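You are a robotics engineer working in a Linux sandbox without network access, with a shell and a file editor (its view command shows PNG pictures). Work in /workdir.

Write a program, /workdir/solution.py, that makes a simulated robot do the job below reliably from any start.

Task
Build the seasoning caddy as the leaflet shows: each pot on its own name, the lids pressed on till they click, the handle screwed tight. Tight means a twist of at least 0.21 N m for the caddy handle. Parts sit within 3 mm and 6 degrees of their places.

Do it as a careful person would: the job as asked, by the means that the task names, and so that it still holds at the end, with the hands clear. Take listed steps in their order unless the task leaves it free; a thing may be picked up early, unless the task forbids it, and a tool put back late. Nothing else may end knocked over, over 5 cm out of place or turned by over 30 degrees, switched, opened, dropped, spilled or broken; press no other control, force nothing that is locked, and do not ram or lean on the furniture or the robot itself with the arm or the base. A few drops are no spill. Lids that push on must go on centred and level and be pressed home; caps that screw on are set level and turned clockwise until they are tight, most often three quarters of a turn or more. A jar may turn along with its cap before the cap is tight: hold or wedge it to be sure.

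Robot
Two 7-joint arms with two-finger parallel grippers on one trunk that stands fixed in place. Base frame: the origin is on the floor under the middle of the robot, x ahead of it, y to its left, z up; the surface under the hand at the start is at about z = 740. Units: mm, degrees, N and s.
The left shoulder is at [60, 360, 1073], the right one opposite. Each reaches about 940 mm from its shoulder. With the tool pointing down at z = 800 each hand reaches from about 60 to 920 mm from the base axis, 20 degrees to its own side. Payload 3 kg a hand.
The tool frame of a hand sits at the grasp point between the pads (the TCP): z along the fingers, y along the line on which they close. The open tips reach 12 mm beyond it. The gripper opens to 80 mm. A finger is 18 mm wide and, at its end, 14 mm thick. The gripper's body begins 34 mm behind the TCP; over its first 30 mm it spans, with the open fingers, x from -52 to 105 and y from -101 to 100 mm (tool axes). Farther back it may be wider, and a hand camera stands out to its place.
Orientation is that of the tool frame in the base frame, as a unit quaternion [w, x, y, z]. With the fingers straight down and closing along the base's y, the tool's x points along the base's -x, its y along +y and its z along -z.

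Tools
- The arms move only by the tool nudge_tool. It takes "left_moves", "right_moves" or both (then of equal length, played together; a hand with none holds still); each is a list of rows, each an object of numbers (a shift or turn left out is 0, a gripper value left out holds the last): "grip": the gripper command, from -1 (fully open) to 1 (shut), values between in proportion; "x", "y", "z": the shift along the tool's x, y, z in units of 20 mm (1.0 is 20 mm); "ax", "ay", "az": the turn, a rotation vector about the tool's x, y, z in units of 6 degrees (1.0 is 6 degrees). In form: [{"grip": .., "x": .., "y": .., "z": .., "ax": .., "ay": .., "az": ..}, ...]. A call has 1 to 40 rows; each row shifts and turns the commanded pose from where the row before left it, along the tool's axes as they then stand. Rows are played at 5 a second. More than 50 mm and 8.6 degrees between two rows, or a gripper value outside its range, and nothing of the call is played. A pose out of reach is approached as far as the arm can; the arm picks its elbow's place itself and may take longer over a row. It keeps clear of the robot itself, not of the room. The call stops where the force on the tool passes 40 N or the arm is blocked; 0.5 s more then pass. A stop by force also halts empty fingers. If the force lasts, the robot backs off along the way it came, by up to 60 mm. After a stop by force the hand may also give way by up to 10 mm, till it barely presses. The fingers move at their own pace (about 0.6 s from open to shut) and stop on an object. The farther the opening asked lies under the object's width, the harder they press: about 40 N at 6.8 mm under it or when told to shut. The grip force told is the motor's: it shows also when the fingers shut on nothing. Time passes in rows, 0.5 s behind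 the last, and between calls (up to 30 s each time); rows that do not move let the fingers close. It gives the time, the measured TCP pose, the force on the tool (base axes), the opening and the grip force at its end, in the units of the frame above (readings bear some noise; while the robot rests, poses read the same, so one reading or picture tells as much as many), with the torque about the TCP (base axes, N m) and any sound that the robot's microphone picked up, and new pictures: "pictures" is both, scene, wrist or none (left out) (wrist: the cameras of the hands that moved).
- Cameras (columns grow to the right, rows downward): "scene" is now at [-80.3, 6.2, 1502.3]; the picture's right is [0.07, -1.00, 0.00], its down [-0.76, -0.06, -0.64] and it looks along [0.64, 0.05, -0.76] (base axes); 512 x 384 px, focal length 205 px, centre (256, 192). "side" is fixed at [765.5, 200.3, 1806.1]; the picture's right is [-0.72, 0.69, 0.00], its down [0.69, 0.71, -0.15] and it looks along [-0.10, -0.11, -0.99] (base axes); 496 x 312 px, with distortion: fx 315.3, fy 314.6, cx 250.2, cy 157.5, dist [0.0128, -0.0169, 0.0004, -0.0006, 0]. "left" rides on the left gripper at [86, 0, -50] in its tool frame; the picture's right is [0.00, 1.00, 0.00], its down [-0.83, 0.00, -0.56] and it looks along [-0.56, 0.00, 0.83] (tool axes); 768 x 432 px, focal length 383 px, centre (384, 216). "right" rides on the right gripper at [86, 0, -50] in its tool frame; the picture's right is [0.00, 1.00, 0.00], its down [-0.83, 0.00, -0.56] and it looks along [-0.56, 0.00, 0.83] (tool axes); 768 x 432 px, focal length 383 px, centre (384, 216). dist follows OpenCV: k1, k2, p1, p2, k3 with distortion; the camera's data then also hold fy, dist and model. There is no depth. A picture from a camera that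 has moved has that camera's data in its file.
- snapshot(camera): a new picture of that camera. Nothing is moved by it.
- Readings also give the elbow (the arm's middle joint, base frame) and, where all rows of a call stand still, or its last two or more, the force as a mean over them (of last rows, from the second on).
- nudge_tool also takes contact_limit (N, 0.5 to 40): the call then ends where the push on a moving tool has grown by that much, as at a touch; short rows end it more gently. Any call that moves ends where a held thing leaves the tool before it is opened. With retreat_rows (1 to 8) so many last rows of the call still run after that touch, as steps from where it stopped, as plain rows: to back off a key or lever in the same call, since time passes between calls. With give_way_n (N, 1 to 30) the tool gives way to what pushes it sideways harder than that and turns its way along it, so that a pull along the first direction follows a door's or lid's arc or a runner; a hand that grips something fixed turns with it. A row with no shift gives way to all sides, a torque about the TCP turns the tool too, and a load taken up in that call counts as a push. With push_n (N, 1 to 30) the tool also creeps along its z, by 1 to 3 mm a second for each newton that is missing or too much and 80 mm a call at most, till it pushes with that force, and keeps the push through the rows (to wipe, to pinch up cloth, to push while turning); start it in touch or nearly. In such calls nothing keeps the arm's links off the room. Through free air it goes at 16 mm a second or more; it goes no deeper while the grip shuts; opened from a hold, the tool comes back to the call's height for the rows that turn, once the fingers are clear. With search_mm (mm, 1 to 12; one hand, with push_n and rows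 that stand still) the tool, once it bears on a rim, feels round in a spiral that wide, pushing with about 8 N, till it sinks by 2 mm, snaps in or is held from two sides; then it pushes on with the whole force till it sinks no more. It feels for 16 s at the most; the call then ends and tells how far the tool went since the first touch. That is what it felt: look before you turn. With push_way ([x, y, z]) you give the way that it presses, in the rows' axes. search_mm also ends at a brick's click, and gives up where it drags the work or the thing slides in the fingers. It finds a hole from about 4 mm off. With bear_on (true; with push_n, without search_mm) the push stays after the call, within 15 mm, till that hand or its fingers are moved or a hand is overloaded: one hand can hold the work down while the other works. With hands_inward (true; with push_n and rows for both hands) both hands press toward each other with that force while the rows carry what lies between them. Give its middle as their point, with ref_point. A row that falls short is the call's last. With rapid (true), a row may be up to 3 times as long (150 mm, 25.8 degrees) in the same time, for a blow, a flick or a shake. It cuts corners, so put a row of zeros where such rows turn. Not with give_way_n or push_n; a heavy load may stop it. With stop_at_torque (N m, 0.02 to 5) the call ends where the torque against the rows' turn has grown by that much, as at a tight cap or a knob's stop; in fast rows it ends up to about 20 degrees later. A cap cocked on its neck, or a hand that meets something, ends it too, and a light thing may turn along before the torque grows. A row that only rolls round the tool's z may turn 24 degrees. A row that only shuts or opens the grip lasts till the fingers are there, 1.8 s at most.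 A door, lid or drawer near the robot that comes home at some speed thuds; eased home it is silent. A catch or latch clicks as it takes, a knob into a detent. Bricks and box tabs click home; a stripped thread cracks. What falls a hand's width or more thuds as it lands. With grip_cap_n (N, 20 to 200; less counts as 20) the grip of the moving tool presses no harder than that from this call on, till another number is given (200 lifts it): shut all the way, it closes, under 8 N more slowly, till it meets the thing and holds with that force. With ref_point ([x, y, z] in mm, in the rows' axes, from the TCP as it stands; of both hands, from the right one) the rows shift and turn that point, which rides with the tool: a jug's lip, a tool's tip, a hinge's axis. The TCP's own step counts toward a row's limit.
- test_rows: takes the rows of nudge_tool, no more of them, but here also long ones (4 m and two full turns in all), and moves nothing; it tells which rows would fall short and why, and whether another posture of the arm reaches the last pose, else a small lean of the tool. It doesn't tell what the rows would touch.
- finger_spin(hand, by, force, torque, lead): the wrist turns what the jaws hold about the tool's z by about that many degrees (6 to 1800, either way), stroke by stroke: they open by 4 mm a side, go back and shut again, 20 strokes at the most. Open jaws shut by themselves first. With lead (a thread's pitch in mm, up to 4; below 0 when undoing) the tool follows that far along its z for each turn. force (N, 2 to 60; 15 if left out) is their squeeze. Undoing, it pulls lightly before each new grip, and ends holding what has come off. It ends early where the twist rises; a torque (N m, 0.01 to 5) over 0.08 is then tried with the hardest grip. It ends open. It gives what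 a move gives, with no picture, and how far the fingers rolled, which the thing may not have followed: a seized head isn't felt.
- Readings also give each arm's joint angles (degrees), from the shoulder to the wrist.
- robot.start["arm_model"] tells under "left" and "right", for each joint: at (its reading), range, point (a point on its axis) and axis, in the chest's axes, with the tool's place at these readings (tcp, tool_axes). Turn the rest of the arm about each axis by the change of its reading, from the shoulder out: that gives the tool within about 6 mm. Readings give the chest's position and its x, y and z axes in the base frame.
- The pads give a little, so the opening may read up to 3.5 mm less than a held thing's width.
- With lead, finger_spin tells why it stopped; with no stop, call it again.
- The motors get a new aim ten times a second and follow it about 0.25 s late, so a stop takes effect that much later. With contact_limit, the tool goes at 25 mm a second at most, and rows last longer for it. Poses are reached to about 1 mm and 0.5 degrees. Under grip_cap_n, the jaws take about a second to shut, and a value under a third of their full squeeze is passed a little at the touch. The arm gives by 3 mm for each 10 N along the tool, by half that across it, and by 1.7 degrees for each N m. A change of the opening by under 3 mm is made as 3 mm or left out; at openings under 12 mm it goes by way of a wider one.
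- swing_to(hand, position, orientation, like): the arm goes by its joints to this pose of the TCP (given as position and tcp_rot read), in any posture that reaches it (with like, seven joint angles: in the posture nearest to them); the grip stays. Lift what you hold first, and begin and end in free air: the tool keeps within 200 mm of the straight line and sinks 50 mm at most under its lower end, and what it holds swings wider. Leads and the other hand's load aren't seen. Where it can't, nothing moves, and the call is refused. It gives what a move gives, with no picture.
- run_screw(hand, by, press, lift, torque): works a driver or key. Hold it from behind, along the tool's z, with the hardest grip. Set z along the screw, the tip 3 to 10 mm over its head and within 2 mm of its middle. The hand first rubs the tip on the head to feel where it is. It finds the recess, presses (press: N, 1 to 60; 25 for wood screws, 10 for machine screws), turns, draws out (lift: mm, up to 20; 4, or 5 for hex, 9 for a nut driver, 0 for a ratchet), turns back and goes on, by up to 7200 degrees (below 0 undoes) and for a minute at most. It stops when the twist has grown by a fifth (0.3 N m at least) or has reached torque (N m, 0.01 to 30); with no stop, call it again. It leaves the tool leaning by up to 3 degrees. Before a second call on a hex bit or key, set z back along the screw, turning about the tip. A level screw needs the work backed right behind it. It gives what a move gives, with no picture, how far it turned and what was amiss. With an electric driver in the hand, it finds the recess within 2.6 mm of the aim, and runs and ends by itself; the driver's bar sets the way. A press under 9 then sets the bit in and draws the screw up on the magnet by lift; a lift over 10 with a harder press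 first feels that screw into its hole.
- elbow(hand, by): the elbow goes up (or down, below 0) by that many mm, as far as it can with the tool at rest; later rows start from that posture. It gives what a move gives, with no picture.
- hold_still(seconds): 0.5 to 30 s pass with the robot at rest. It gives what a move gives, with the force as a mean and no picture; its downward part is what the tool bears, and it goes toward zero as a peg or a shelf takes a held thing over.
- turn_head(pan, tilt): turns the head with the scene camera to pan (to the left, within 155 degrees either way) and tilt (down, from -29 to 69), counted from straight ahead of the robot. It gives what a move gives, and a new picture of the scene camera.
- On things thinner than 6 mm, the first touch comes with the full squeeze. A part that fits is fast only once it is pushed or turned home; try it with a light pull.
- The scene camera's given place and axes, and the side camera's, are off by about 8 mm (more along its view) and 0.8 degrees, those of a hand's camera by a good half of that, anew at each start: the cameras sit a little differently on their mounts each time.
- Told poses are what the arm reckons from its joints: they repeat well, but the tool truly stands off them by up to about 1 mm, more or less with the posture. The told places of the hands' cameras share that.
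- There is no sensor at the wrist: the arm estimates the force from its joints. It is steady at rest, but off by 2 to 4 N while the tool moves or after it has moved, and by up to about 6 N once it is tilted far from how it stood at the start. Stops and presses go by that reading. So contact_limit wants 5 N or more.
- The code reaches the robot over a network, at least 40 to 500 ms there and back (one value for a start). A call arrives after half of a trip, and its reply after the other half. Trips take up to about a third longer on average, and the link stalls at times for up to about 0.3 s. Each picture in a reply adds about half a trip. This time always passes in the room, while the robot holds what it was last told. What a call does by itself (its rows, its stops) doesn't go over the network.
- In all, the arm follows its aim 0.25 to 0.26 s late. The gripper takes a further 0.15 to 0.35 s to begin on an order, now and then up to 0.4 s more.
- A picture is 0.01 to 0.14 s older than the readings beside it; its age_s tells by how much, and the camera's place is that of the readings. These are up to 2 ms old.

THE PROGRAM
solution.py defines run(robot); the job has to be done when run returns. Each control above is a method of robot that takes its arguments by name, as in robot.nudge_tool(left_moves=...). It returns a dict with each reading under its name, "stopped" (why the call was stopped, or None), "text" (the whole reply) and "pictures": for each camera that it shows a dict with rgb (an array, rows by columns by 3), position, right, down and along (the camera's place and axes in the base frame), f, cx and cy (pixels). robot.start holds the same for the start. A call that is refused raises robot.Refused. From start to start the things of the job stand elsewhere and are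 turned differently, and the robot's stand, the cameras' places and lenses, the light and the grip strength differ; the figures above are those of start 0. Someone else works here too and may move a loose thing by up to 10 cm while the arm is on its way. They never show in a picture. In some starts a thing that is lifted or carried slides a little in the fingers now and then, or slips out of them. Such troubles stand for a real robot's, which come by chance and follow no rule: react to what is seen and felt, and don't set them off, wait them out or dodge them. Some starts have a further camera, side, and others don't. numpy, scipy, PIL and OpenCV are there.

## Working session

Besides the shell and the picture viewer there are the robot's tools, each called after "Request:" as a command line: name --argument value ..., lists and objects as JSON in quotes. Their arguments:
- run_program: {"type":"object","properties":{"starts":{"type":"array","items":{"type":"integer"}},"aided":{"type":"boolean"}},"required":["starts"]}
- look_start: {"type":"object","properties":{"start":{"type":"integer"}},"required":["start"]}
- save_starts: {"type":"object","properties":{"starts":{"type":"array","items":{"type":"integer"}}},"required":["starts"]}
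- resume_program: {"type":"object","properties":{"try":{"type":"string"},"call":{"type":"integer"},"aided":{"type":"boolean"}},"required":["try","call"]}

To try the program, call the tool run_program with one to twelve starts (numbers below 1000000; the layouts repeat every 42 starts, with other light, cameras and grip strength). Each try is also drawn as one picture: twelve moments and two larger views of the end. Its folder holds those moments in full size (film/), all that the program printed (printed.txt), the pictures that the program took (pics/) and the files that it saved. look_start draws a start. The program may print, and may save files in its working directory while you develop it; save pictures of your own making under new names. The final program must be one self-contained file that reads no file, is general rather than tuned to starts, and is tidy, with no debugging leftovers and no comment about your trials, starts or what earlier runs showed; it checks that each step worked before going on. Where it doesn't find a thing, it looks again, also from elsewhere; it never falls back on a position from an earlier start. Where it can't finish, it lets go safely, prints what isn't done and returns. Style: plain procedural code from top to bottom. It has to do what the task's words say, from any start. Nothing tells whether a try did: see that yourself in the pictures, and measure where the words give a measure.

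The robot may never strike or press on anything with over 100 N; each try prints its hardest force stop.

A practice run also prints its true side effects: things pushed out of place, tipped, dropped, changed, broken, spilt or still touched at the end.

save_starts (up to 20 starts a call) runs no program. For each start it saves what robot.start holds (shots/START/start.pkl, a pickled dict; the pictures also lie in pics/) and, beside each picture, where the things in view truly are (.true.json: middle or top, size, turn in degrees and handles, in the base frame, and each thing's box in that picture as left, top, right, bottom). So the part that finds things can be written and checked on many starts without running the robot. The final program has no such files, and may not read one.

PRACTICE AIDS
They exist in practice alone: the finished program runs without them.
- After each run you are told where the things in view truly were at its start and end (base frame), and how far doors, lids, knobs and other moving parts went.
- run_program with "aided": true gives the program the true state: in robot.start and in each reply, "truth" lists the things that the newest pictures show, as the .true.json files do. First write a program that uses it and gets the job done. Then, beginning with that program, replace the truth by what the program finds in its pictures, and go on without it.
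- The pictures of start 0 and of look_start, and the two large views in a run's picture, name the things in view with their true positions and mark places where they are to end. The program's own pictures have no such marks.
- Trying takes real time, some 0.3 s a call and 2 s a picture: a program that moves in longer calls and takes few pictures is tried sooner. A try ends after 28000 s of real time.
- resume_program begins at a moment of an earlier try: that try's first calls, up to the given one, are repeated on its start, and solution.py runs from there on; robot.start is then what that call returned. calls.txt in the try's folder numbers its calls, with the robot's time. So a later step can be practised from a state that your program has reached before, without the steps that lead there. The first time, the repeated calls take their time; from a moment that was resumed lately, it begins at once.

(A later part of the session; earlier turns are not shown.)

Request:
run_program --starts '[63,60,61,49,68,62,51,57]' --aided true

```text
start 63: the program ran to its end; ended at 1252 s after 667 calls; force stops 0; side effects: none; picture: runs/040_start63/film.png
truly, at the start (base frame, mm): caddy base middle [668.0, 122.0, 766.0], turned -90.0 degrees; caddy well plate middle [425.0, -10.0, 741.0], turned 61.0 degrees; chilli seasoning pot middle [720.0, 341.0, 775.0], turned 104.0 degrees; sugar seasoning pot middle [801.0, 202.0, 775.0], turned 96.0 degrees; peanut seasoning pot middle [545.0, 407.0, 775.0], turned 161.0 degrees; herb seasoning pot middle [759.0, 441.0, 775.0], turned -4.0 degrees; seasoning pot lid middle [463.0, 162.0, 754.0], turned -109.0 degrees; seasoning pot lid middle [592.0, 283.0, 754.0], turned -66.0 degrees; seasoning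 pot lid middle [876.0, -152.0, 754.0], turned 4.0 degrees; seasoning pot lid middle [734.0, -307.0, 754.0], turned 119.0 degrees; caddy handle middle [796.0, -54.0, 754.0], turned 4.0 degrees; wooden peg stand middle [620.0, -255.0, 751.0], turned -90.0 degrees; wooden plate rest middle [630.0, -120.0, 747.0], turned -90.0 degrees
truly, at the end (base frame, mm): caddy base middle [668.0, 123.0, 766.0], turned -90.0 degrees; caddy well plate middle [668.0, 123.0, 777.0], turned 0.0 degrees; chilli seasoning pot middle [626.0, 165.0, 782.0], turned 72.0 degrees; sugar seasoning pot middle [626.0, 82.0, 782.0], turned 103.0 degrees; peanut seasoning pot middle [709.0, 166.0, 782.0], turned 77.0 degrees; herb seasoning pot middle [710.0, 82.0, 782.0], turned -35.0 degrees; seasoning pot lid middle [710.0, 82.0, 824.0], turned -107.0 degrees; seasoning pot lid middle [709.0, 166.0, 824.0], turned -60.0 degrees; seasoning pot lid middle [626.0, 165.0, 824.0], turned -12.0 degrees; seasoning pot lid middle [626.0, 82.0, 824.0], turned 153.0 degrees; caddy handle middle [668.0, 123.0, 837.0], turned -53.0 degrees; wooden peg stand middle [620.0, -255.0, 751.0], turned -90.0 degrees
The caddy is built.
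cpu 95 views 85 time 1252.2 done 10 elbow 141 surveys 4 129 slip plate [613.  91. 874.] twist 0.26 top 897.15

start 60: the program ran to its end; ended at 937 s after 608 calls; force stops 0; side effects: none; picture: runs/040_start60/film.png
truly, at the start (base frame, mm): caddy base middle [552.0, -33.0, 766.0], turned -85.0 degrees; caddy well plate middle [823.0, -379.0, 741.0], turned 93.0 degrees; chilli seasoning pot middle [936.0, 320.0, 775.0], turned 154.0 degrees; sugar seasoning pot middle [523.0, 214.0, 775.0], turned -132.0 degrees; peanut seasoning pot middle [748.0, 221.0, 775.0], turned 16.0 degrees; herb seasoning pot middle [637.0, 156.0, 775.0], turned 115.0 degrees; seasoning pot lid middle [457.0, 305.0, 754.0], turned -94.0 degrees; seasoning pot lid middle [709.0, 316.0, 754.0], turned -121.0 degrees; seasoning pot lid middle [765.0, 49.0, 754.0], turned 28.0 degrees; seasoning pot lid middle [814.0, -235.0, 754.0], turned 157.0 degrees; caddy handle middle [490.0, -203.0, 754.0], turned -173.0 degrees; wooden plate rest middle [630.0, -220.0, 747.0], turned -90.0 degrees; wooden peg stand middle [620.0, -355.0, 751.0], turned -90.0 degrees
truly, at the end (base frame, mm): caddy base middle [552.0, -33.0, 766.0], turned -85.0 degrees; caddy well plate middle [552.0, -34.0, 777.0], turned -175.0 degrees; chilli seasoning pot middle [508.0, 4.0, 782.0], turned 72.0 degrees; sugar seasoning pot middle [514.0, -80.0, 782.0], turned -126.0 degrees; peanut seasoning pot middle [591.0, 11.0, 782.0], turned -51.0 degrees; herb seasoning pot middle [598.0, -73.0, 782.0], turned 96.0 degrees; seasoning pot lid middle [508.0, 4.0, 824.0], turned -124.0 degrees; seasoning pot lid middle [598.0, -73.0, 824.0], turned -156.0 degrees; seasoning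 pot lid middle [514.0, -80.0, 824.0], turned 5.0 degrees; seasoning pot lid middle [591.0, 11.0, 824.0], turned -177.0 degrees; caddy handle middle [552.0, -33.0, 837.0], turned -116.0 degrees; wooden peg stand middle [620.0, -355.0, 751.0], turned -90.0 degrees; wooden plate rest middle [630.0, -220.0, 747.0], turned -90.0 degrees
The caddy is built.
cpu 80 views 80 time 936.9 done 10 elbow 236 surveys 3 223 slip sugar pot [523. 214. 898.] twist 0.38 top 896.38

start 61: the program ran to its end; ended at 869 s after 536 calls; force stops 0; side effects: none; picture: runs/040_start61/film.png
truly, at the start (base frame, mm): caddy base middle [664.0, 91.0, 766.0], turned -89.0 degrees; caddy well plate middle [558.0, -111.0, 741.0], turned -83.0 degrees; chilli seasoning pot middle [875.0, 363.0, 775.0], turned 69.0 degrees; sugar seasoning pot middle [633.0, 262.0, 775.0], turned -64.0 degrees; peanut seasoning pot middle [489.0, 130.0, 775.0], turned 145.0 degrees; herb seasoning pot middle [752.0, 317.0, 775.0], turned -96.0 degrees; seasoning pot lid middle [804.0, 109.0, 754.0], turned -59.0 degrees; seasoning pot lid middle [492.0, 306.0, 754.0], turned -46.0 degrees; seasoning pot lid middle [492.0, 35.0, 754.0], turned -60.0 degrees; seasoning pot lid middle [754.0, -284.0, 754.0], turned -150.0 degrees; caddy handle middle [821.0, -208.0, 754.0], turned -78.0 degrees; wooden plate rest middle [744.0, -113.0, 747.0], turned -94.0 degrees; wooden peg stand middle [620.0, -305.0, 751.0], turned -90.0 degrees
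truly, at the end (base frame, mm): caddy base middle [665.0, 91.0, 766.0], turned -89.0 degrees; caddy well plate middle [665.0, 91.0, 777.0], turned -89.0 degrees; chilli seasoning pot middle [622.0, 132.0, 782.0], turned -43.0 degrees; sugar seasoning pot middle [624.0, 48.0, 782.0], turned -68.0 degrees; peanut seasoning pot middle [707.0, 135.0, 782.0], turned 94.0 degrees; herb seasoning pot middle [708.0, 51.0, 782.0], turned -118.0 degrees; seasoning pot lid middle [707.0, 135.0, 824.0], turned -60.0 degrees; seasoning pot lid middle [622.0, 132.0, 824.0], turned -61.0 degrees; seasoning pot lid middle [624.0, 48.0, 824.0], turned -66.0 degrees; seasoning pot lid middle [708.0, 51.0, 824.0], turned -124.0 degrees; caddy handle middle [665.0, 91.0, 837.0], turned -32.0 degrees; wooden peg stand middle [620.0, -305.0, 751.0], turned -90.0 degrees
The caddy is built.
cpu 78 views 68 time 868.5 done 10 elbow 189 surveys 2 twist 0.28 top 896.39

start 49: the program ran to its end; ended at 894 s after 553 calls; force stops 0; side effects: none; picture: runs/040_start49/film.png
truly, at the start (base frame, mm): caddy base middle [720.0, 19.0, 766.0], turned -79.0 degrees; caddy well plate middle [680.0, -270.0, 755.0], turned -90.0 degrees; chilli seasoning pot middle [742.0, 252.0, 775.0], turned 159.0 degrees; sugar seasoning pot middle [526.0, 75.0, 775.0], turned 19.0 degrees; peanut seasoning pot middle [643.0, 265.0, 775.0], turned -122.0 degrees; herb seasoning pot middle [683.0, 364.0, 775.0], turned 95.0 degrees; seasoning pot lid middle [541.0, -194.0, 754.0], turned -179.0 degrees; seasoning pot lid middle [526.0, -104.0, 754.0], turned -7.0 degrees; seasoning pot lid middle [817.0, -189.0, 754.0], turned -104.0 degrees; seasoning pot lid middle [852.0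, -400.0, 754.0], turned -58.0 degrees; caddy handle middle [651.0, -149.0, 755.0], turned -166.0 degrees; wooden plate rest middle [680.0, -270.0, 747.0], turned -90.0 degrees; wooden peg stand middle [670.0, -405.0, 751.0], turned -90.0 degrees
truly, at the end (base frame, mm): caddy base middle [722.0, 18.0, 766.0], turned -79.0 degrees; caddy well plate middle [722.0, 18.0, 777.0], turned -79.0 degrees; chilli seasoning pot middle [673.0, 52.0, 782.0], turned 141.0 degrees; sugar seasoning pot middle [690.0, -31.0, 782.0], turned 4.0 degrees; peanut seasoning pot middle [755.0, 68.0, 782.0], turned -180.0 degrees; herb seasoning pot middle [773.0, -14.0, 782.0], turned 157.0 degrees; seasoning pot lid middle [755.0, 68.0, 824.0], turned -153.0 degrees; seasoning pot lid middle [690.0, -31.0, 824.0], turned 6.0 degrees; seasoning pot lid middle [773.0, -14.0, 824.0], turned -106.0 degrees; seasoning pot lid middle [673.0, 52.0, 824.0], turned -36.0 degrees; caddy handle middle [722.0, 18.0, 837.0], turned 110.0 degrees; wooden peg stand middle [670.0, -405.0, 751.0], turned -90.0 degrees
The caddy is built.
cpu 74 views 68 time 893.5 done 10 elbow 290 surveys 2 twist 0.34 top 897.60

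start 68: the program ran to its end; ended at 908 s after 585 calls; force stops 1, the hardest at 40 N; side effects: none; picture: runs/040_start68/film.png
truly, at the start (base frame, mm): caddy base middle [753.0, -37.0, 766.0], turned -58.0 degrees; caddy well plate middle [636.0, -263.0, 755.0], turned -176.0 degrees; chilli seasoning pot middle [901.0, 271.0, 775.0], turned -57.0 degrees; sugar seasoning pot middle [802.0, 341.0, 775.0], turned 50.0 degrees; peanut seasoning pot middle [536.0, 268.0, 775.0], turned 124.0 degrees; herb seasoning pot middle [751.0, 136.0, 775.0], turned 141.0 degrees; seasoning pot lid middle [531.0, 26.0, 754.0], turned 73.0 degrees; seasoning pot lid middle [601.0, 145.0, 754.0], turned -120.0 degrees; seasoning pot lid middle [815.0, -249.0, 754.0], turned 43.0 degrees; seasoning pot lid middle [580.0, -75.0, 754.0], turned 85.0 degrees; caddy handle middle [874.0, -379.0, 754.0], turned -44.0 degrees; wooden plate rest middle [680.0, -270.0, 747.0], turned -90.0 degrees; wooden peg stand middle [670.0, -405.0, 751.0], turned -90.0 degrees
truly, at the end (base frame, mm): caddy base middle [754.0, -37.0, 766.0], turned -59.0 degrees; caddy well plate middle [754.0, -37.0, 777.0], turned 122.0 degrees; chilli seasoning pot middle [696.0, -24.0, 782.0], turned -51.0 degrees; sugar seasoning pot middle [741.0, -95.0, 782.0], turned 32.0 degrees; peanut seasoning pot middle [768.0, 22.0, 782.0], turned 94.0 degrees; herb seasoning pot middle [813.0, -52.0, 782.0], turned 158.0 degrees; seasoning pot lid middle [696.0, -24.0, 824.0], turned 61.0 degrees; seasoning pot lid middle [741.0, -95.0, 824.0], turned -141.0 degrees; seasoning pot lid middle [813.0, -52.0, 824.0], turned 56.0 degrees; seasoning pot lid middle [768.0,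 22.0, 824.0], turned 99.0 degrees; caddy handle middle [754.0, -37.0, 837.0], turned 16.0 degrees; wooden peg stand middle [670.0, -405.0, 751.0], turned -90.0 degrees; wooden plate rest middle [676.0, -268.0, 747.0], turned -91.0 degrees
The caddy is built.
cpu 71 views 67 time 908.1 done 10 elbow 278 surveys 2 100 1 (right hand): the force on the tool passed its limit at 40 N (the reading twist 0.24 twist 0.24 top 896.25

start 62: the program ran to its end; ended at 932 s after 569 calls; force stops 0; side effects: none; picture: runs/040_start62/film.png
truly, at the start (base frame, mm): caddy base middle [670.0, 80.0, 766.0], turned -90.0 degrees; caddy well plate middle [815.0, -266.0, 741.0], turned 10.0 degrees; chilli seasoning pot middle [848.0, 369.0, 775.0], turned -102.0 degrees; sugar seasoning pot middle [604.0, 296.0, 775.0], turned -114.0 degrees; peanut seasoning pot middle [498.0, 28.0, 775.0], turned -65.0 degrees; herb seasoning pot middle [718.0, 258.0, 775.0], turned 31.0 degrees; seasoning pot lid middle [690.0, 342.0, 754.0], turned 84.0 degrees; seasoning pot lid middle [479.0, 139.0, 754.0], turned 47.0 degrees; seasoning pot lid middle [790.0, -100.0, 754.0], turned 19.0 degrees; seasoning pot lid middle [801.0, 8.0, 754.0], turned -164.0 degrees; caddy handle middle [612.0, -17.0, 754.0], turned -89.0 degrees; wooden plate rest middle [607.0, -174.0, 747.0], turned -100.0 degrees; wooden peg stand middle [620.0, -305.0, 751.0], turned -90.0 degrees; caddy leaflet middle [950.0, 63.0, 873.0], turned -90.0 degrees
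truly, at the end (base frame, mm): caddy base middle [670.0, 80.0, 766.0], turned -90.0 degrees; caddy well plate middle [670.0, 81.0, 777.0], turned 90.0 degrees; chilli seasoning pot middle [627.0, 124.0, 782.0], turned -124.0 degrees; sugar seasoning pot middle [629.0, 40.0, 782.0], turned 118.0 degrees; peanut seasoning pot middle [713.0, 123.0, 782.0], turned -49.0 degrees; herb seasoning pot middle [711.0, 39.0, 782.0], turned -2.0 degrees; seasoning pot lid middle [713.0, 123.0, 824.0], turned 65.0 degrees; seasoning pot lid middle [629.0, 40.0, 824.0], turned 32.0 degrees; seasoning pot lid middle [627.0, 124.0, 824.0], turned 36.0 degrees; seasoning pot lid middle [711.0, 39.0, 824.0], turned -88.0 degrees; caddy handle middle [670.0, 80.0, 837.0], turned -64.0 degrees; wooden peg stand middle [620.0, -305.0, 751.0], turned -90.0 degrees
The caddy is built.
cpu 90 views 70 time 932.1 done 10 elbow 206 surveys 2 twist 0.28 top 895.80

start 51: the program ran to its end; ended at 1131 s after 636 calls; force stops 0; side effects: none; picture: runs/040_start51/film.png
truly, at the start (base frame, mm): caddy base middle [791.0, -71.0, 766.0], turned 86.0 degrees; caddy well plate middle [429.0, -151.0, 741.0], turned 124.0 degrees; chilli seasoning pot middle [617.0, 401.0, 775.0], turned 154.0 degrees; sugar seasoning pot middle [788.0, 80.0, 775.0], turned 52.0 degrees; peanut seasoning pot middle [549.0, 239.0, 775.0], turned -68.0 degrees; herb seasoning pot middle [630.0, -8.0, 775.0], turned -70.0 degrees; seasoning pot lid middle [768.0, 185.0, 754.0], turned 141.0 degrees; seasoning pot lid middle [655.0, 225.0, 754.0], turned -83.0 degrees; seasoning pot lid middle [885.0, -421.0, 754.0], turned -81.0 degrees; seasoning pot lid middle [623.0, -99.0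, 754.0], turned 4.0 degrees; caddy handle middle [779.0, -231.0, 754.0], turned 10.0 degrees; wooden plate rest middle [680.0, -270.0, 747.0], turned -90.0 degrees; wooden peg stand middle [670.0, -405.0, 751.0], turned -90.0 degrees
truly, at the end (base frame, mm): caddy base middle [792.0, -71.0, 766.0], turned 86.0 degrees; caddy well plate middle [792.0, -71.0, 777.0], turned 176.0 degrees; chilli seasoning pot middle [832.0, -116.0, 782.0], turned 139.0 degrees; sugar seasoning pot middle [836.0, -33.0, 782.0], turned 43.0 degrees; peanut seasoning pot middle [748.0, -111.0, 782.0], turned 15.0 degrees; herb seasoning pot middle [753.0, -27.0, 782.0], turned -90.0 degrees; seasoning pot lid middle [753.0, -27.0, 824.0], turned 125.0 degrees; seasoning pot lid middle [748.0, -111.0, 824.0], turned 15.0 degrees; seasoning pot lid middle [836.0, -33.0, 824.0], turned -69.0 degrees; seasoning pot lid middle [832.0, -116.0, 824.0], turned -95.0 degrees; caddy handle middle [792.0, -71.0, 837.0], turned 55.0 degrees; wooden peg stand middle [670.0, -405.0, 751.0], turned -90.0 degrees
The caddy is built.
cpu 69 views 68 time 1130.9 done 10 elbow 274 surveys 2 twist 0.36 top 896.12

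start 57: the program ran to its end; ended at 1079 s after 696 calls; force stops 0; side effects: none; picture: runs/040_start57/film.png
truly, at the start (base frame, mm): caddy base middle [784.0, -78.0, 766.0], turned 75.0 degrees; caddy well plate middle [482.0, -283.0, 741.0], turned 73.0 degrees; chilli seasoning pot middle [851.0, 303.0, 775.0], turned -73.0 degrees; sugar seasoning pot middle [671.0, 83.0, 775.0], turned -24.0 degrees; peanut seasoning pot middle [581.0, 87.0, 775.0], turned -4.0 degrees; herb seasoning pot middle [471.0, 95.0, 775.0], turned -133.0 degrees; seasoning pot lid middle [609.0, 357.0, 754.0], turned 98.0 degrees; seasoning pot lid middle [658.0, 204.0, 754.0], turned -101.0 degrees; seasoning pot lid middle [839.0, -257.0, 754.0], turned -77.0 degrees; seasoning pot lid middle [929.0, -375.0, 754.0], turned -104.0 degrees; caddy handle middle [778.0, -413.0, 754.0], turned 24.0 degrees; wooden plate rest middle [703.0, -313.0, 747.0], turned -107.0 degrees; wooden peg stand middle [670.0, -455.0, 751.0], turned -90.0 degrees
truly, at the end (base frame, mm): caddy base middle [783.0, -76.0, 766.0], turned 75.0 degrees; caddy well plate middle [783.0, -75.0, 777.0], turned 75.0 degrees; chilli seasoning pot middle [814.0, -127.0, 782.0], turned -79.0 degrees; sugar seasoning pot middle [836.0, -46.0, 782.0], turned 22.0 degrees; peanut seasoning pot middle [730.0, -104.0, 782.0], turned -24.0 degrees; herb seasoning pot middle [754.0, -24.0, 782.0], turned 175.0 degrees; seasoning pot lid middle [754.0, -24.0, 824.0], turned 68.0 degrees; seasoning pot lid middle [814.0, -127.0, 824.0], turned -113.0 degrees; seasoning pot lid middle [836.0, -46.0, 824.0], turned -92.0 degrees; seasoning pot lid middle [730.0, -104.0, 824.0],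 turned -171.0 degrees; caddy handle middle [783.0, -76.0, 837.0], turned 40.0 degrees; wooden peg stand middle [670.0, -455.0, 751.0], turned -90.0 degrees
The caddy is built.
cpu 100 views 86 time 1078.7 done 10 elbow 296 surveys 4 twist 0.30 top 896.43
```

```bash
cd /workdir; sort -k2 -n -r /tmp/mem.log | head -3; pkill -f mem.log; grep -n "fit_part plate" -A32 runs/040_start68/trace.txt | cut -c1-230 | head -40; grep -n "screw_tight" -B1 -A3 runs/040_start68/trace.txt | cut -c1-200 | head; grep -n "feel_twist" -B4 runs/040_start68/trace.txt | cut -c1-200
```

```text
bash: line 209: setsid: command not found
60:    64  > fit_part plate
61-    64   < tick_off plate = False
62-    64   > pick plate (15.98 right (3 64.50 80 0 0 False) 0 45 <[752.3 -37.9 776. ] y-58.5 t0.0> 45)
63-    78      . r 1 -1.0 {'grip_cap_n': 200} [ 400.6 -399.9 1075. ] F [-1.0, -0.5, -2.2] M 0.0 gap 80.0 0.0  
64-    82        . l 1  {'hand': 'left'} [ 399.6  399.6 1074.6] F [-0.4, -0.6, -1.5] M 0.12 gap 80.0 0.1  
65-    82     < swing left = None
66-    85        . r 1  {'hand': 'right'} [ 635.9 -263.1 1000. ] F [0.6, -0.6, -0.2] M -0.09 gap 80.0 0.2  
67-    85     < swing right = None
68-    87     measure  plate #16 q1.00 step [ 0.2 -0.1  1.1 -0.2  0.2 -0.2] at [ 636.8 -262.8  755.3] tilt 0.0 truth-est [-0.8 -0.2 -0.3] tilt 0
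69-    87    < locate right = True
70-    95      . r 23  {'contact_limit': 7} [ 636.6 -262.7  766.3] F [-1.7, 0.1, -2.1] M 0.09 gap 80.0 0.0  
71-    98      . r 9  {'contact_limit': 5} [ 637.  -262.6  757.1] F [-1.3, 0.0, 0.6] M 0.07 gap 80.0 0.1  
72-   100      . r 1 1.0  [ 636.7 -262.7  757.3] F [-2.1, -1.4, -2.0] M -0.02 gap 64.6 27.5 stopped in row 1 (right hand): the force on the tool passed its limit at 40 N (the readings are from after the 
73-   102    inhand truth-model (tool axes) [ 0.1 -0.2  0.1] tilt 0
74-   102    measure HELD plate #17 q0.75 step [ 0.7  0.3 -0.3 -0.2  0.4 -0.1] at [ 637.6 -262.5  779.7] tilt 0.4 truth-est [-0.6 -0.5  0.3] tilt 0
75-   102    measure HELD plate #17 q0.59 step [0.6 1.7 2.4 0.3 0.6 0.2] at [ 637.4 -261.1  778.4] tilt 0.7 truth-est [-0.4 -1.9  1.6] tilt 0
76-   102    measure HELD plate #17 q0.46 step [0.7 2.7 5.8 0.8 0.2 0.2] at [ 637.5 -260.1  777.9] tilt 0.9 truth-est [-0.5 -2.9  2.1] tilt 0
77-   102    measure HELD plate #17 q0.07 step [ 3.9  1.5  2.4  0.3 -0.5 -0.7] at [ 640.7 -261.1  770.5] tilt 0.6 truth-est [-3.7 -1.9  9.5] tilt 0
78-   102   < pick = True
79-   102   > insert right plate 45
80-   108    inhand truth-model (tool axes) [ 0.2 -0.3 -0.5] tilt 0
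81-   108    measure HELD plate #18 q0.65 step [ 0.5  0.4  0.3  0.1  0.1 -0.4] at [753.8 -38.  862.8] tilt 0.1 truth-est [-0.8 -0.   0.2] tilt 0
82-   108    measure HELD plate #18 q0.65 step [ 0.5  0.4  4.2  0.1  0.1 -0.4] at [753.8 -38.  862.8] tilt 0.1 truth-est [-0.8 -0.   0.2] tilt 0
83-   108    measure HELD plate #18 q0.24 step [ 5.3  0.8  2.8  0.2 -0.4 -0.3] at [756.7 -41.8 857.3] tilt 0.5 truth-est [-3.7  3.8  5.7] tilt 0
84-   108    measure HELD plate #18 q0.08 step [ 2.7  0.3  1.8 -0.3 -0.1 -0. ] at [754.9 -39.9 852.4] tilt 0.3 truth-est [-1.9  1.9 10.6] tilt 0
85-   108    measure  base #18 q0.95 step [-0.4  1.9 -0.  -0.  -0.  -0.3] at [753.7 -36.6 766. ] tilt 0.0 truth-est [-0.7 -0.4  0. ] tilt 0
86-   116       . r 14  {'contact_limit': 6} [752.9 -36.5 779.7] F [-1.2, -0.9, -3.7] M 0.04 gap 64.5 26.8 touch 
87-   116    < lower right = 0.28
88-   116   < insert = True
89-   118     . r 1 -0.8875  [753.  -36.5 780.4] F [-0.1, -0.1, -1.5] M 0.01 gap 75.5 0.1  
90-   121   measure  plate #19 q0.96 step [ 0.6  0.  -0.6  0.1 -0.1  0.2] at [754.1 -37.1 776.9] tilt 0.1 truth-est [-1.1 -0.9  0.1] tilt 0
91-   121   < tick_off plate = True
92-   121  < fit_part = True
481-   639   < insert = True
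482:   639   > screw_tight right
483-   640      . r 1 -0.10000000000000009  [754.8 -36.8 885.3] F [-0.3, -0.5, -0.5] M -0.03 gap 44.2 0.0  
484-   647      . r 1 1.0 {'grip_cap_n': 24} [753.8 -37.6 883.5] F [-1.1, -0.1, -1.8] M -0.02 gap 31.2 23.4  
485-   655      . r 1 -0.10000000000000009  [754.2 -37.5 883.5] F [-1.4, 0.2, -1.7] M -0.05 gap 44.2 0.0  
--
515-   899    < feel_top right = 896.25
516:   899   < screw_tight = True
517-   901     . r 1 -0.050000000000000044  [753.2 -36.8 924.1] F [-0.9, -0.2, -0.6] M -0.19 gap 41.8 0.1  
518-   904   measure  plate #66 q1.00 step [ 0.   0.8  0.   0.  -0.  -0.1] at [754.6 -36.8 777.5] tilt 0.0 truth-est [-0.6 -0.2 -0.5] tilt 0
500-   781      . r 1 1.0 {'grip_cap_n': 24} [753.7 -37.  884.7] F [-1.0, -1.4, -1.0] M -0.02 gap 31.2 23.8  
501-   789       . r 1 -0.10000000000000009  [753.6 -36.7 884.8] F [-0.4, 1.1, -0.8] M 0.01 gap 43.8 0.0  
502-   810       . r 1 -0.10000000000000009  [753.8 -36.9 884. ] F [-0.7, 1.0, -1.7] M -0.09 gap 43.8 0.1  
503-   816       . r 1 1.0 {'grip_cap_n': 34} [753.4 -36.9 883.9] F [-2.0, 0.3, -1.2] M -0.29 gap 31.2 26.9  
504:   831    < feel_twist right = 0.24
--
506-   839      . r 1 1.0 {'grip_cap_n': 24} [753.6 -37.2 883.8] F [0.7, 1.5, -1.7] M -0.07 gap 31.2 24.0  
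507-   847       . r 1 -0.10000000000000009  [753.5 -37.  884.6] F [-0.9, -0.9, -0.5] M -0.13 gap 44.2 0.2  
508-   868       . r 1 -0.10000000000000009  [753.3 -37.8 883.6] F [0.3, 0.6, -1.6] M -0.08 gap 44.2 0.0  
509-   874       . r 1 1.0 {'grip_cap_n': 40} [753.6 -36.7 883.9] F [-0.6, 0.5, 0.0] M -0.04 gap 31.2 27.1  
510:   889    < feel_twist right = 0.24
```

```bash
cd /workdir; python3 - <<'E'
import glob,re,numpy as np
A=[]
for f in sorted(glob.glob('runs/0[2-9]*/trace.txt')):
    L=open(f).read().split('\n')
    mx=[float(m.group(1)) for l in L if (m:=re.search(r'1 1\.0  \[.*gap 5\d\.\d (\d+\.\d)',l))]
    for i,l in enumerate(L):
        if '< feel_twist' in l:
            for k in range(i-1,i-6,-1):
                m=re.search(r"grip_cap_n': (\d+).*gap \S+ (\S+)",L[k])
                if m: A.append((float(m.group(2)),float(l.split('=')[-1]))); print(f[5:-10],m.group(1),m.group(2),l.split('=')[-1],end=' | '); break
A=np.array(A); print(); print(np.polyfit(*A.T,1), (A[:,1]/A[:,0]).mean(), (A[:,1]-A[:,0]*(A[:,1]/A[:,0]).mean()).std())
S={}
for f in sorted(glob.glob('runs/0[1-9]*/trace.txt')):
    mx=[float(m.group(1)) for l in open(f) if (m:=re.search(r'1 1\.0  \[.*gap [56]\d\.\d (\d+\.\d)',l))]
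    if mx: S[int(f.split('start')[1].split('/')[0])]=np.median(mx)
print(sorted((float(v),k) for k,v in S.items()))
E
```

```text
028_start0 34 30.1  0.35 | 028_start9 34 29.0  0.35 | 031_start44 34 33.8  0.38 | 031_start57 34 30.4  0.29 | 031_start65 34 32.8  0.40 | 031_start71 34 25.2  0.32 | 037_start117 34 29.0  0.37 | 037_start86 34 25.9  0.24 | 037_start86 40 26.1  0.24 | 037_start86 40 26.2  0.34 | 039_start48 34 24.5  0.34 | 039_start55 34 32.8  0.35 | 039_start70 34 28.1  0.29 | 039_start72 34 31.5  0.27 | 039_start83 34 27.9  0.37 | 040_start49 34 30.4  0.34 | 040_start51 34 33.5  0.36 | 040_start57 34 30.3  0.30 | 040_start60 34 33.1  0.38 | 040_start61 34 27.7  0.28 | 040_start62 34 30.1  0.28 | 040_start63 34 27.4  0.26 | 040_start68 34 26.9  0.24 | 040_start68 40 27.1  0.24 | 
[0.00983577 0.02903858] 0.010844216416810002 0.04271622502066325
[(24.9, 48), (25.1, 71), (26.1, 86), (27.2, 68), (27.7, 61), (28.0, 70), (28.049999999999997, 63), (28.1, 83), (29.0, 9), (29.2, 117), (29.9, 49), (29.9, 75), (29.950000000000003, 57), (30.0, 62), (30.75, 20), (30.9, 36), (31.0, 15), (31.0, 29), (31.05, 5), (32.1, 7), (33.0, 13), (33.0, 60), (33.849999999999994, 51), (34.9, 2), (37.8, 55), (38.0, 23), (38.1, 44), (39.650000000000006, 0), (39.8, 72), (42.2, 65)]
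```

```bash
cd /workdir; (nohup bash -c 'for i in $(seq 1 600); do echo $(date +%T) $(free -m | awk "/Mem/{print \$3}") $(ps -eo rss,comm --sort=-rss | head -7 | tail -6 | awk "{printf \"%d:%s \", \$1/1024, \$2}"); sleep 5; done' > /tmp/mem.log 2>&1 &) ; sleep 1; cat /tmp/mem.log
```

```text
01:59:19 366 18:python3.13 13:process_api 4:bash 3:ps 3:awk 3:bash
```

Request:
run_program --starts '[127,129,130,134,136,137,138,140,142,143]' --aided true

```text
start 127: the program ran to its end; ended at 906 s after 523 calls; force stops 0; side effects: none; picture: runs/041_start127/film.png
truly, at the start (base frame, mm): caddy base middle [507.0, 41.0, 766.0], turned -162.0 degrees; caddy well plate middle [683.0, -265.0, 755.0], turned -91.0 degrees; chilli seasoning pot middle [737.0, 235.0, 775.0], turned -59.0 degrees; sugar seasoning pot middle [795.0, 96.0, 775.0], turned -77.0 degrees; peanut seasoning pot middle [491.0, 203.0, 775.0], turned -59.0 degrees; herb seasoning pot middle [681.0, -25.0, 775.0], turned 100.0 degrees; seasoning pot lid middle [615.0, 261.0, 754.0], turned -159.0 degrees; seasoning pot lid middle [666.0, -127.0, 754.0], turned 91.0 degrees; seasoning pot lid middle [545.0, -196.0, 754.0], turned 10.0 degrees; seasoning pot lid middle [714.0, -554.0, 754.0], turned 147.0 degrees; caddy handle middle [738.0, -462.0, 754.0], turned 125.0 degrees; wooden plate rest middle [683.0, -265.0, 747.0], turned -91.0 degrees; wooden peg stand middle [620.0, -455.0, 751.0], turned -90.0 degrees; caddy leaflet middle [954.0, -70.0, 873.0], turned -90.0 degrees
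truly, at the end (base frame, mm): caddy base middle [509.0, 40.0, 766.0], turned -162.0 degrees; caddy well plate middle [509.0, 40.0, 777.0], turned -72.0 degrees; chilli seasoning pot middle [537.0, 94.0, 782.0], turned -107.0 degrees; sugar seasoning pot middle [456.0, 68.0, 782.0], turned -94.0 degrees; peanut seasoning pot middle [563.0, 13.0, 782.0], turned -74.0 degrees; herb seasoning pot middle [483.0, -14.0, 782.0], turned 135.0 degrees; seasoning pot lid middle [456.0, 68.0, 824.0], turned -170.0 degrees; seasoning pot lid middle [537.0, 94.0, 824.0], turned 113.0 degrees; seasoning pot lid middle [483.0, -14.0, 824.0], turned 17.0 degrees; seasoning pot lid middle [563.0, 13.0, 824.0], turned -159.0 degrees; caddy handle middle [509.0, 40.0, 837.0], turned 147.0 degrees; wooden peg stand middle [620.0, -455.0, 751.0], turned -90.0 degrees
The caddy is built.
cpu 67 views 68 time 905.4 done 10 elbow 269 surveys 2 twist 0.35 top 895.59

start 129: the program ran to its end; ended at 816 s after 528 calls; force stops 0; side effects: none; picture: runs/041_start129/film.png
truly, at the start (base frame, mm): caddy base middle [718.0, 4.0, 766.0], turned 124.0 degrees; caddy well plate middle [642.0, -216.0, 755.0], turned -89.0 degrees; chilli seasoning pot middle [737.0, 175.0, 775.0], turned -107.0 degrees; sugar seasoning pot middle [730.0, 274.0, 775.0], turned -107.0 degrees; peanut seasoning pot middle [819.0, 382.0, 775.0], turned 125.0 degrees; herb seasoning pot middle [556.0, 194.0, 775.0], turned -81.0 degrees; seasoning pot lid middle [435.0, 134.0, 754.0], turned -155.0 degrees; seasoning pot lid middle [692.0, 371.0, 754.0], turned 170.0 degrees; seasoning pot lid middle [785.0, -177.0, 754.0], turned 20.0 degrees; seasoning pot lid middle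 [523.0, -68.0, 754.0], turned -67.0 degrees; caddy handle middle [704.0, -419.0, 759.0], turned 37.0 degrees; wooden plate rest middle [642.0, -216.0, 747.0], turned -89.0 degrees; wooden peg stand middle [683.0, -370.0, 751.0], turned -94.0 degrees
truly, at the end (base frame, mm): caddy base middle [718.0, 4.0, 766.0], turned 124.0 degrees; caddy well plate middle [717.0, 4.0, 777.0], turned -146.0 degrees; chilli seasoning pot middle [776.0, -7.0, 782.0], turned -165.0 degrees; sugar seasoning pot middle [730.0, 62.0, 782.0], turned -139.0 degrees; peanut seasoning pot middle [707.0, -55.0, 782.0], turned 151.0 degrees; herb seasoning pot middle [658.0, 15.0, 782.0], turned -145.0 degrees; seasoning pot lid middle [707.0, -55.0, 824.0], turned 178.0 degrees; seasoning pot lid middle [730.0, 62.0, 824.0], turned 145.0 degrees; seasoning pot lid middle [776.0, -7.0, 824.0], turned 17.0 degrees; seasoning pot lid middle [658.0, 15.0, 824.0], turned -55.0 degrees; caddy handle middle [718.0, 4.0, 837.0], turned 93.0 degrees; wooden peg stand middle [683.0, -369.0, 751.0], turned -95.0 degrees; wooden plate rest middle [643.0, -215.0, 747.0], turned -89.0 degrees
The caddy is built.
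cpu 67 views 67 time 816.3 done 10 elbow 196 surveys 2 twist 0.30 top 896.46

start 130: the program ran to its end; ended at 1010 s after 519 calls; force stops 0; side effects: none; picture: runs/041_start130/film.png
truly, at the start (base frame, mm): caddy base middle [656.0, 193.0, 766.0], turned -95.0 degrees; caddy well plate middle [439.0, -111.0, 741.0], turned 0.0 degrees; chilli seasoning pot middle [738.0, 375.0, 775.0], turned 121.0 degrees; sugar seasoning pot middle [791.0, 270.0, 775.0], turned 176.0 degrees; peanut seasoning pot middle [563.0, 32.0, 775.0], turned 69.0 degrees; herb seasoning pot middle [645.0, 551.0, 775.0], turned -143.0 degrees; seasoning pot lid middle [475.0, 146.0, 754.0], turned 167.0 degrees; seasoning pot lid middle [567.0, 349.0, 754.0], turned 75.0 degrees; seasoning pot lid middle [715.0, 9.0, 754.0], turned 177.0 degrees; seasoning pot lid middle [486.0, -274.0, 754.0], turned 77.0 degrees; caddy handle middle [642.0, -341.0, 754.0], turned -93.0 degrees; wooden plate rest middle [630.0, -120.0, 747.0], turned -90.0 degrees; wooden peg stand middle [620.0, -255.0, 751.0], turned -90.0 degrees
truly, at the end (base frame, mm): caddy base middle [656.0, 193.0, 766.0], turned -94.0 degrees; caddy well plate middle [656.0, 194.0, 777.0], turned -4.0 degrees; chilli seasoning pot middle [616.0, 238.0, 782.0], turned 107.0 degrees; sugar seasoning pot middle [612.0, 156.0, 782.0], turned 147.0 degrees; peanut seasoning pot middle [700.0, 232.0, 782.0], turned 91.0 degrees; herb seasoning pot middle [695.0, 149.0, 782.0], turned 150.0 degrees; seasoning pot lid middle [695.0, 149.0, 824.0], turned 175.0 degrees; seasoning pot lid middle [616.0, 238.0, 824.0], turned 79.0 degrees; seasoning pot lid middle [700.0, 232.0, 824.0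], turned -165.0 degrees; seasoning pot lid middle [612.0, 156.0, 824.0], turned 108.0 degrees; caddy handle middle [656.0, 193.0, 837.0], turned -24.0 degrees; wooden peg stand middle [620.0, -255.0, 751.0], turned -90.0 degrees
The caddy is built.
cpu 62 views 66 time 1009.5 done 10 elbow 151 surveys 2 twist 0.38 top 896.90

start 134: the program ran to its end; ended at 921 s after 561 calls; force stops 0; side effects: none; picture: runs/041_start134/film.png
truly, at the start (base frame, mm): caddy base middle [587.0, 31.0, 766.0], turned 112.0 degrees; caddy well plate middle [609.0, -193.0, 752.0], turned 99.0 degrees; chilli seasoning pot middle [713.0, 461.0, 775.0], turned 121.0 degrees; sugar seasoning pot middle [799.0, 318.0, 775.0], turned 99.0 degrees; peanut seasoning pot middle [617.0, 196.0, 775.0], turned 40.0 degrees; herb seasoning pot middle [754.0, 227.0, 775.0], turned 162.0 degrees; seasoning pot lid middle [612.0, 294.0, 754.0], turned 166.0 degrees; seasoning pot lid middle [440.0, 391.0, 754.0], turned -46.0 degrees; seasoning pot lid middle [784.0, 23.0, 754.0], turned 156.0 degrees; seasoning pot lid middle [837.0, -255.0, 754.0], turned -24.0 degrees; caddy handle middle [808.0, -430.0, 754.0], turned -80.0 degrees; wooden plate rest middle [684.0, -218.0, 747.0], turned -90.0 degrees; caddy leaflet middle [954.0, 30.0, 873.0], turned -90.0 degrees; wooden peg stand middle [726.0, -369.0, 751.0], turned -111.0 degrees
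truly, at the end (base frame, mm): caddy base middle [587.0, 31.0, 766.0], turned 112.0 degrees; caddy well plate middle [587.0, 32.0, 777.0], turned -158.0 degrees; chilli seasoning pot middle [643.0, 9.0, 782.0], turned 81.0 degrees; sugar seasoning pot middle [611.0, 88.0, 782.0], turned 46.0 degrees; peanut seasoning pot middle [565.0, -22.0, 782.0], turned 80.0 degrees; herb seasoning pot middle [533.0, 54.0, 782.0], turned 140.0 degrees; seasoning pot lid middle [611.0, 88.0, 824.0], turned 146.0 degrees; seasoning pot lid middle [643.0, 9.0, 824.0], turned -81.0 degrees; seasoning pot lid middle [533.0, 54.0, 824.0], turned 73.0 degrees; seasoning pot lid middle [565.0, -22.0, 824.0], turned -1.0 degrees; caddy handle middle [587.0, 31.0, 837.0], turned -8.0 degrees
The caddy is built.
cpu 65 views 76 time 920.6 done 10 elbow 230 surveys 3 twist 0.36 top 896.09

start 136: the program ran to its end; ended at 842 s after 565 calls; force stops 0; side effects: none; picture: runs/041_start136/film.png
truly, at the start (base frame, mm): caddy base middle [670.0, 130.0, 766.0], turned -90.0 degrees; caddy well plate middle [424.0, 59.0, 741.0], turned 10.0 degrees; chilli seasoning pot middle [713.0, 418.0, 775.0], turned 95.0 degrees; sugar seasoning pot middle [702.0, 289.0, 775.0], turned -40.0 degrees; peanut seasoning pot middle [575.0, 364.0, 775.0], turned -124.0 degrees; herb seasoning pot middle [570.0, 451.0, 775.0], turned -2.0 degrees; seasoning pot lid middle [580.0, 272.0, 754.0], turned -37.0 degrees; seasoning pot lid middle [358.0, 382.0, 754.0], turned 75.0 degrees; seasoning pot lid middle [747.0, -23.0, 754.0], turned 79.0 degrees; seasoning pot lid middle [889.0, -245.0, 754.0], turned -33.0 degrees; caddy handle middle [481.0, -342.0, 754.0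], turned 147.0 degrees; wooden plate rest middle [630.0, -120.0, 747.0], turned -90.0 degrees; wooden peg stand middle [500.0, -252.0, 751.0], turned -52.0 degrees
truly, at the end (base frame, mm): caddy base middle [670.0, 130.0, 766.0], turned -91.0 degrees; caddy well plate middle [670.0, 131.0, 777.0], turned -1.0 degrees; chilli seasoning pot middle [627.0, 174.0, 782.0], turned 70.0 degrees; sugar seasoning pot middle [627.0, 90.0, 782.0], turned -74.0 degrees; peanut seasoning pot middle [713.0, 173.0, 782.0], turned -96.0 degrees; herb seasoning pot middle [711.0, 89.0, 782.0], turned -49.0 degrees; seasoning pot lid middle [713.0, 173.0, 824.0], turned -44.0 degrees; seasoning pot lid middle [627.0, 174.0, 824.0], turned 66.0 degrees; seasoning pot lid middle [711.0, 89.0, 824.0], turned 57.0 degrees; seasoning pot lid middle [627.0, 90.0, 824.0], turned -63.0 degrees; caddy handle middle [670.0, 130.0, 837.0], turned 66.0 degrees; wooden peg stand middle [500.0, -252.0, 751.0], turned -52.0 degrees
The caddy is built.
cpu 62 views 70 time 842.2 done 10 elbow 122 surveys 2 twist 0.24 top 897.07

start 137: the program ran to its end; ended at 952 s after 566 calls; force stops 0; side effects: none; picture: runs/041_start137/film.png
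truly, at the start (base frame, mm): caddy base middle [701.0, -10.0, 766.0], turned -75.0 degrees; caddy well plate middle [536.0, -241.0, 755.0], turned -89.0 degrees; chilli seasoning pot middle [730.0, 266.0, 775.0], turned -81.0 degrees; sugar seasoning pot middle [725.0, 384.0, 775.0], turned 156.0 degrees; peanut seasoning pot middle [494.0, -58.0, 775.0], turned 115.0 degrees; herb seasoning pot middle [481.0, 60.0, 775.0], turned 67.0 degrees; seasoning pot lid middle [404.0, 227.0, 754.0], turned -104.0 degrees; seasoning pot lid middle [691.0, 168.0, 754.0], turned -39.0 degrees; seasoning pot lid middle [761.0, -347.0, 754.0], turned -96.0 degrees; seasoning pot lid middle [766.0, -227.0, 754.0], turned 167.0 degrees; caddy handle middle [538.0, -469.0, 754.0], turned -165.0 degrees; wooden plate rest middle [594.0, -236.0, 747.0], turned -83.0 degrees; wooden peg stand middle [573.0, -440.0, 751.0], turned -92.0 degrees
truly, at the end (base frame, mm): caddy base middle [705.0, -12.0, 766.0], turned -75.0 degrees; caddy well plate middle [705.0, -12.0, 777.0], turned -75.0 degrees; chilli seasoning pot middle [655.0, 17.0, 782.0], turned -104.0 degrees; sugar seasoning pot middle [676.0, -63.0, 782.0], turned 145.0 degrees; peanut seasoning pot middle [736.0, 38.0, 782.0], turned 104.0 degrees; herb seasoning pot middle [757.0, -41.0, 782.0], turned 46.0 degrees; seasoning pot lid middle [655.0, 17.0, 824.0], turned -112.0 degrees; seasoning pot lid middle [736.0, 38.0, 824.0], turned -48.0 degrees; seasoning pot lid middle [676.0, -63.0, 824.0], turned -72.0 degrees; seasoning pot lid middle [757.0, -41.0, 824.0], turned 180.0 degrees; caddy handle middle [705.0, -12.0, 837.0], turned -98.0 degrees; wooden peg stand middle [573.0, -440.0, 751.0], turned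 -92.0 degrees; wooden plate rest middle [595.0, -236.0, 747.0], turned -83.0 degrees
The caddy is built.
cpu 67 views 77 time 952.4 done 10 elbow 216 surveys 3 twist 0.36 top 896.48

start 138: the program ran to its end; ended at 849 s after 556 calls; force stops 0; side effects: none; picture: runs/041_start138/film.png
truly, at the start (base frame, mm): caddy base middle [630.0, -83.0, 766.0], turned -85.0 degrees; caddy well plate middle [608.0, -298.0, 755.0], turned 73.0 degrees; chilli seasoning pot middle [784.0, 283.0, 775.0], turned 72.0 degrees; sugar seasoning pot middle [404.0, 122.0, 775.0], turned 25.0 degrees; peanut seasoning pot middle [786.0, 93.0, 775.0], turned 151.0 degrees; herb seasoning pot middle [697.0, 183.0, 775.0], turned 99.0 degrees; seasoning pot lid middle [447.0, -33.0, 754.0], turned 173.0 degrees; seasoning pot lid middle [569.0, 324.0, 754.0], turned -39.0 degrees; seasoning pot lid middle [789.0, -27.0, 754.0], turned -56.0 degrees; seasoning pot lid middle [766.0, -227.0, 754.0], turned 161.0 degrees; caddy handle middle [842.0, -425.0, 754.0], turned -78.0 degrees; wooden plate rest middle [630.0, -320.0, 747.0], turned -90.0 degrees; wooden peg stand middle [620.0, -455.0, 751.0], turned -90.0 degrees
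truly, at the end (base frame, mm): caddy base middle [628.0, -82.0, 766.0], turned -85.0 degrees; caddy well plate middle [627.0, -82.0, 777.0], turned 95.0 degrees; chilli seasoning pot middle [581.0, -44.0, 782.0], turned 41.0 degrees; sugar seasoning pot middle [590.0, -128.0, 782.0], turned -7.0 degrees; peanut seasoning pot middle [666.0, -36.0, 782.0], turned 93.0 degrees; herb seasoning pot middle [674.0, -120.0, 782.0], turned 69.0 degrees; seasoning pot lid middle [666.0, -36.0, 824.0], turned 161.0 degrees; seasoning pot lid middle [590.0, -128.0, 824.0], turned -77.0 degrees; seasoning pot lid middle [581.0, -44.0, 824.0], turned 175.0 degrees; seasoning pot lid middle [674.0, -120.0, 824.0], turned 171.0 degrees; caddy handle middle [628.0, -82.0, 837.0], turned -17.0 degrees; wooden peg stand middle [620.0, -455.0, 751.0], turned -90.0 degrees; wooden plate rest middle [630.0, -320.0, 747.0], turned -90.0 degrees
The caddy is built.
cpu 75 views 75 time 849.1 done 10 elbow 314 surveys 3 twist 0.33 top 896.19

start 140: the program ran to its end; ended at 851 s after 530 calls; force stops 0; side effects: none; picture: runs/041_start140/film.png
truly, at the start (base frame, mm): caddy base middle [674.0, 22.0, 766.0], turned -90.0 degrees; caddy well plate middle [617.0, -193.0, 755.0], turned -72.0 degrees; chilli seasoning pot middle [897.0, 314.0, 775.0], turned -88.0 degrees; sugar seasoning pot middle [521.0, -37.0, 775.0], turned 165.0 degrees; peanut seasoning pot middle [472.0, 90.0, 775.0], turned 141.0 degrees; herb seasoning pot middle [599.0, 389.0, 775.0], turned 159.0 degrees; seasoning pot lid middle [584.0, 241.0, 754.0], turned -133.0 degrees; seasoning pot lid middle [770.0, 181.0, 754.0], turned 120.0 degrees; seasoning pot lid middle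 [800.0, -360.0, 754.0], turned 28.0 degrees; seasoning pot lid middle [788.0, -167.0, 754.0], turned -170.0 degrees; caddy handle middle [730.0, -430.0, 754.0], turned -3.0 degrees; wooden plate rest middle [630.0, -220.0, 747.0], turned -90.0 degrees; wooden peg stand middle [671.0, -353.0, 751.0], turned -103.0 degrees
truly, at the end (base frame, mm): caddy base middle [674.0, 23.0, 766.0], turned -90.0 degrees; caddy well plate middle [675.0, 22.0, 777.0], turned 0.0 degrees; chilli seasoning pot middle [634.0, 65.0, 782.0], turned 53.0 degrees; sugar seasoning pot middle [632.0, -20.0, 782.0], turned -113.0 degrees; peanut seasoning pot middle [717.0, 65.0, 782.0], turned 166.0 degrees; herb seasoning pot middle [716.0, -20.0, 782.0], turned 110.0 degrees; seasoning pot lid middle [632.0, -20.0, 824.0], turned -153.0 degrees; seasoning pot lid middle [717.0, 65.0, 824.0], turned 95.0 degrees; seasoning pot lid middle [716.0, -20.0, 824.0], turned 56.0 degrees; seasoning pot lid middle [634.0, 65.0, 824.0], turned -149.0 degrees; caddy handle middle [674.0, 23.0, 837.0], turned 65.0 degrees; wooden peg stand middle [671.0, -353.0, 751.0], turned -103.0 degrees; wooden plate rest middle [630.0, -221.0, 747.0], turned -90.0 degrees
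The caddy is built.
cpu 59 views 67 time 851.1 done 10 elbow 249 surveys 2 twist 0.32 top 896.18

start 142: the program ran to its end; ended at 1066 s after 558 calls; force stops 0; side effects: none; picture: runs/041_start142/film.png
truly, at the start (base frame, mm): caddy base middle [715.0, -30.0, 766.0], turned 29.0 degrees; caddy well plate middle [712.0, -262.0, 755.0], turned -86.0 degrees; chilli seasoning pot middle [609.0, 158.0, 775.0], turned 27.0 degrees; sugar seasoning pot middle [873.0, 309.0, 775.0], turned 157.0 degrees; peanut seasoning pot middle [702.0, 179.0, 775.0], turned -109.0 degrees; herb seasoning pot middle [423.0, 38.0, 775.0], turned -100.0 degrees; seasoning pot lid middle [520.0, 64.0, 754.0], turned -178.0 degrees; seasoning pot lid middle [559.0, 298.0, 754.0], turned 158.0 degrees; seasoning pot lid middle [551.0, -137.0, 754.0], turned -176.0 degrees; seasoning pot lid middle [903.0, -358.0, 754.0], turned -142.0 degrees; caddy handle middle [533.0, -227.0, 754.0], turned 165.0 degrees; wooden plate rest middle [712.0, -262.0, 747.0], turned -86.0 degrees; wooden peg stand middle [670.0, -405.0, 751.0], turned -90.0 degrees; caddy leaflet middle [978.0, 10.0, 873.0], turned -87.0 degrees
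truly, at the end (base frame, mm): caddy base middle [715.0, -34.0, 766.0], turned 29.0 degrees; caddy well plate middle [715.0, -34.0, 777.0], turned -151.0 degrees; chilli seasoning pot middle [698.0, -92.0, 782.0], turned 6.0 degrees; sugar seasoning pot middle [771.0, -51.0, 782.0], turned 161.0 degrees; peanut seasoning pot middle [658.0, -19.0, 782.0], turned -113.0 degrees; herb seasoning pot middle [732.0, 22.0, 782.0], turned -101.0 degrees; seasoning pot lid middle [771.0, -51.0, 824.0], turned 163.0 degrees; seasoning pot lid middle [698.0, -92.0, 824.0], turned 131.0 degrees; seasoning pot lid middle [732.0, 22.0, 824.0], turned -157.0 degrees; seasoning pot lid middle [658.0, -19.0, 824.0], turned -67.0 degrees; caddy handle middle [715.0, -34.0, 837.0], turned -122.0 degrees; wooden peg stand middle [670.0, -405.0, 751.0], turned -90.0 degrees
The caddy is built.
cpu 75 views 76 time 1066.2 done 10 elbow 286 surveys 3 334 slip peanut pot [702. 180. 824.] twist 0.45 top 896.29

start 143: the program ran to its end; ended at 1145 s after 582 calls; force stops 0; side effects: none; picture: runs/041_start143/film.png
truly, at the start (base frame, mm): caddy base middle [666.0, -78.0, 766.0], turned -90.0 degrees; caddy well plate middle [611.0, -307.0, 755.0], turned 108.0 degrees; chilli seasoning pot middle [677.0, 291.0, 775.0], turned -171.0 degrees; sugar seasoning pot middle [706.0, 96.0, 775.0], turned 139.0 degrees; peanut seasoning pot middle [805.0, -87.0, 775.0], turned 121.0 degrees; herb seasoning pot middle [428.0, 129.0, 775.0], turned -67.0 degrees; seasoning pot lid middle [555.0, 85.0, 754.0], turned 117.0 degrees; seasoning pot lid middle [540.0, 253.0, 754.0], turned -17.0 degrees; seasoning pot lid middle [788.0, -254.0, 754.0], turned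 -67.0 degrees; seasoning pot lid middle [804.0, -399.0, 754.0], turned 76.0 degrees; caddy handle middle [680.0, -501.0, 754.0], turned -42.0 degrees; wooden plate rest middle [630.0, -320.0, 747.0], turned -90.0 degrees; wooden peg stand middle [573.0, -471.0, 751.0], turned -79.0 degrees; caddy leaflet middle [954.0, -70.0, 873.0], turned -90.0 degrees
truly, at the end (base frame, mm): caddy base middle [666.0, -78.0, 766.0], turned -90.0 degrees; caddy well plate middle [667.0, -79.0, 777.0], turned 180.0 degrees; chilli seasoning pot middle [626.0, -36.0, 782.0], turned 160.0 degrees; sugar seasoning pot middle [626.0, -121.0, 782.0], turned 120.0 degrees; peanut seasoning pot middle [709.0, -37.0, 782.0], turned 129.0 degrees; herb seasoning pot middle [709.0, -120.0, 782.0], turned -40.0 degrees; seasoning pot lid middle [626.0, -36.0, 824.0], turned 105.0 degrees; seasoning pot lid middle [626.0, -121.0, 824.0], turned -45.0 degrees; seasoning pot lid middle [709.0, -120.0, 824.0], turned -55.0 degrees; seasoning pot lid middle [709.0, -37.0, 824.0], turned 106.0 degrees; caddy handle middle [666.0, -78.0, 837.0], turned 54.0 degrees; wooden peg stand middle [573.0, -471.0, 751.0], turned -79.0 degrees; wooden plate rest middle [629.0, -321.0, 747.0], turned -90.0 degrees
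The caddy is built.
cpu 77 views 85 time 1144.9 done 10 elbow 281 surveys 4 748 slip handle [ 679. -500.  889.] twist 0.42 top 896.09
```

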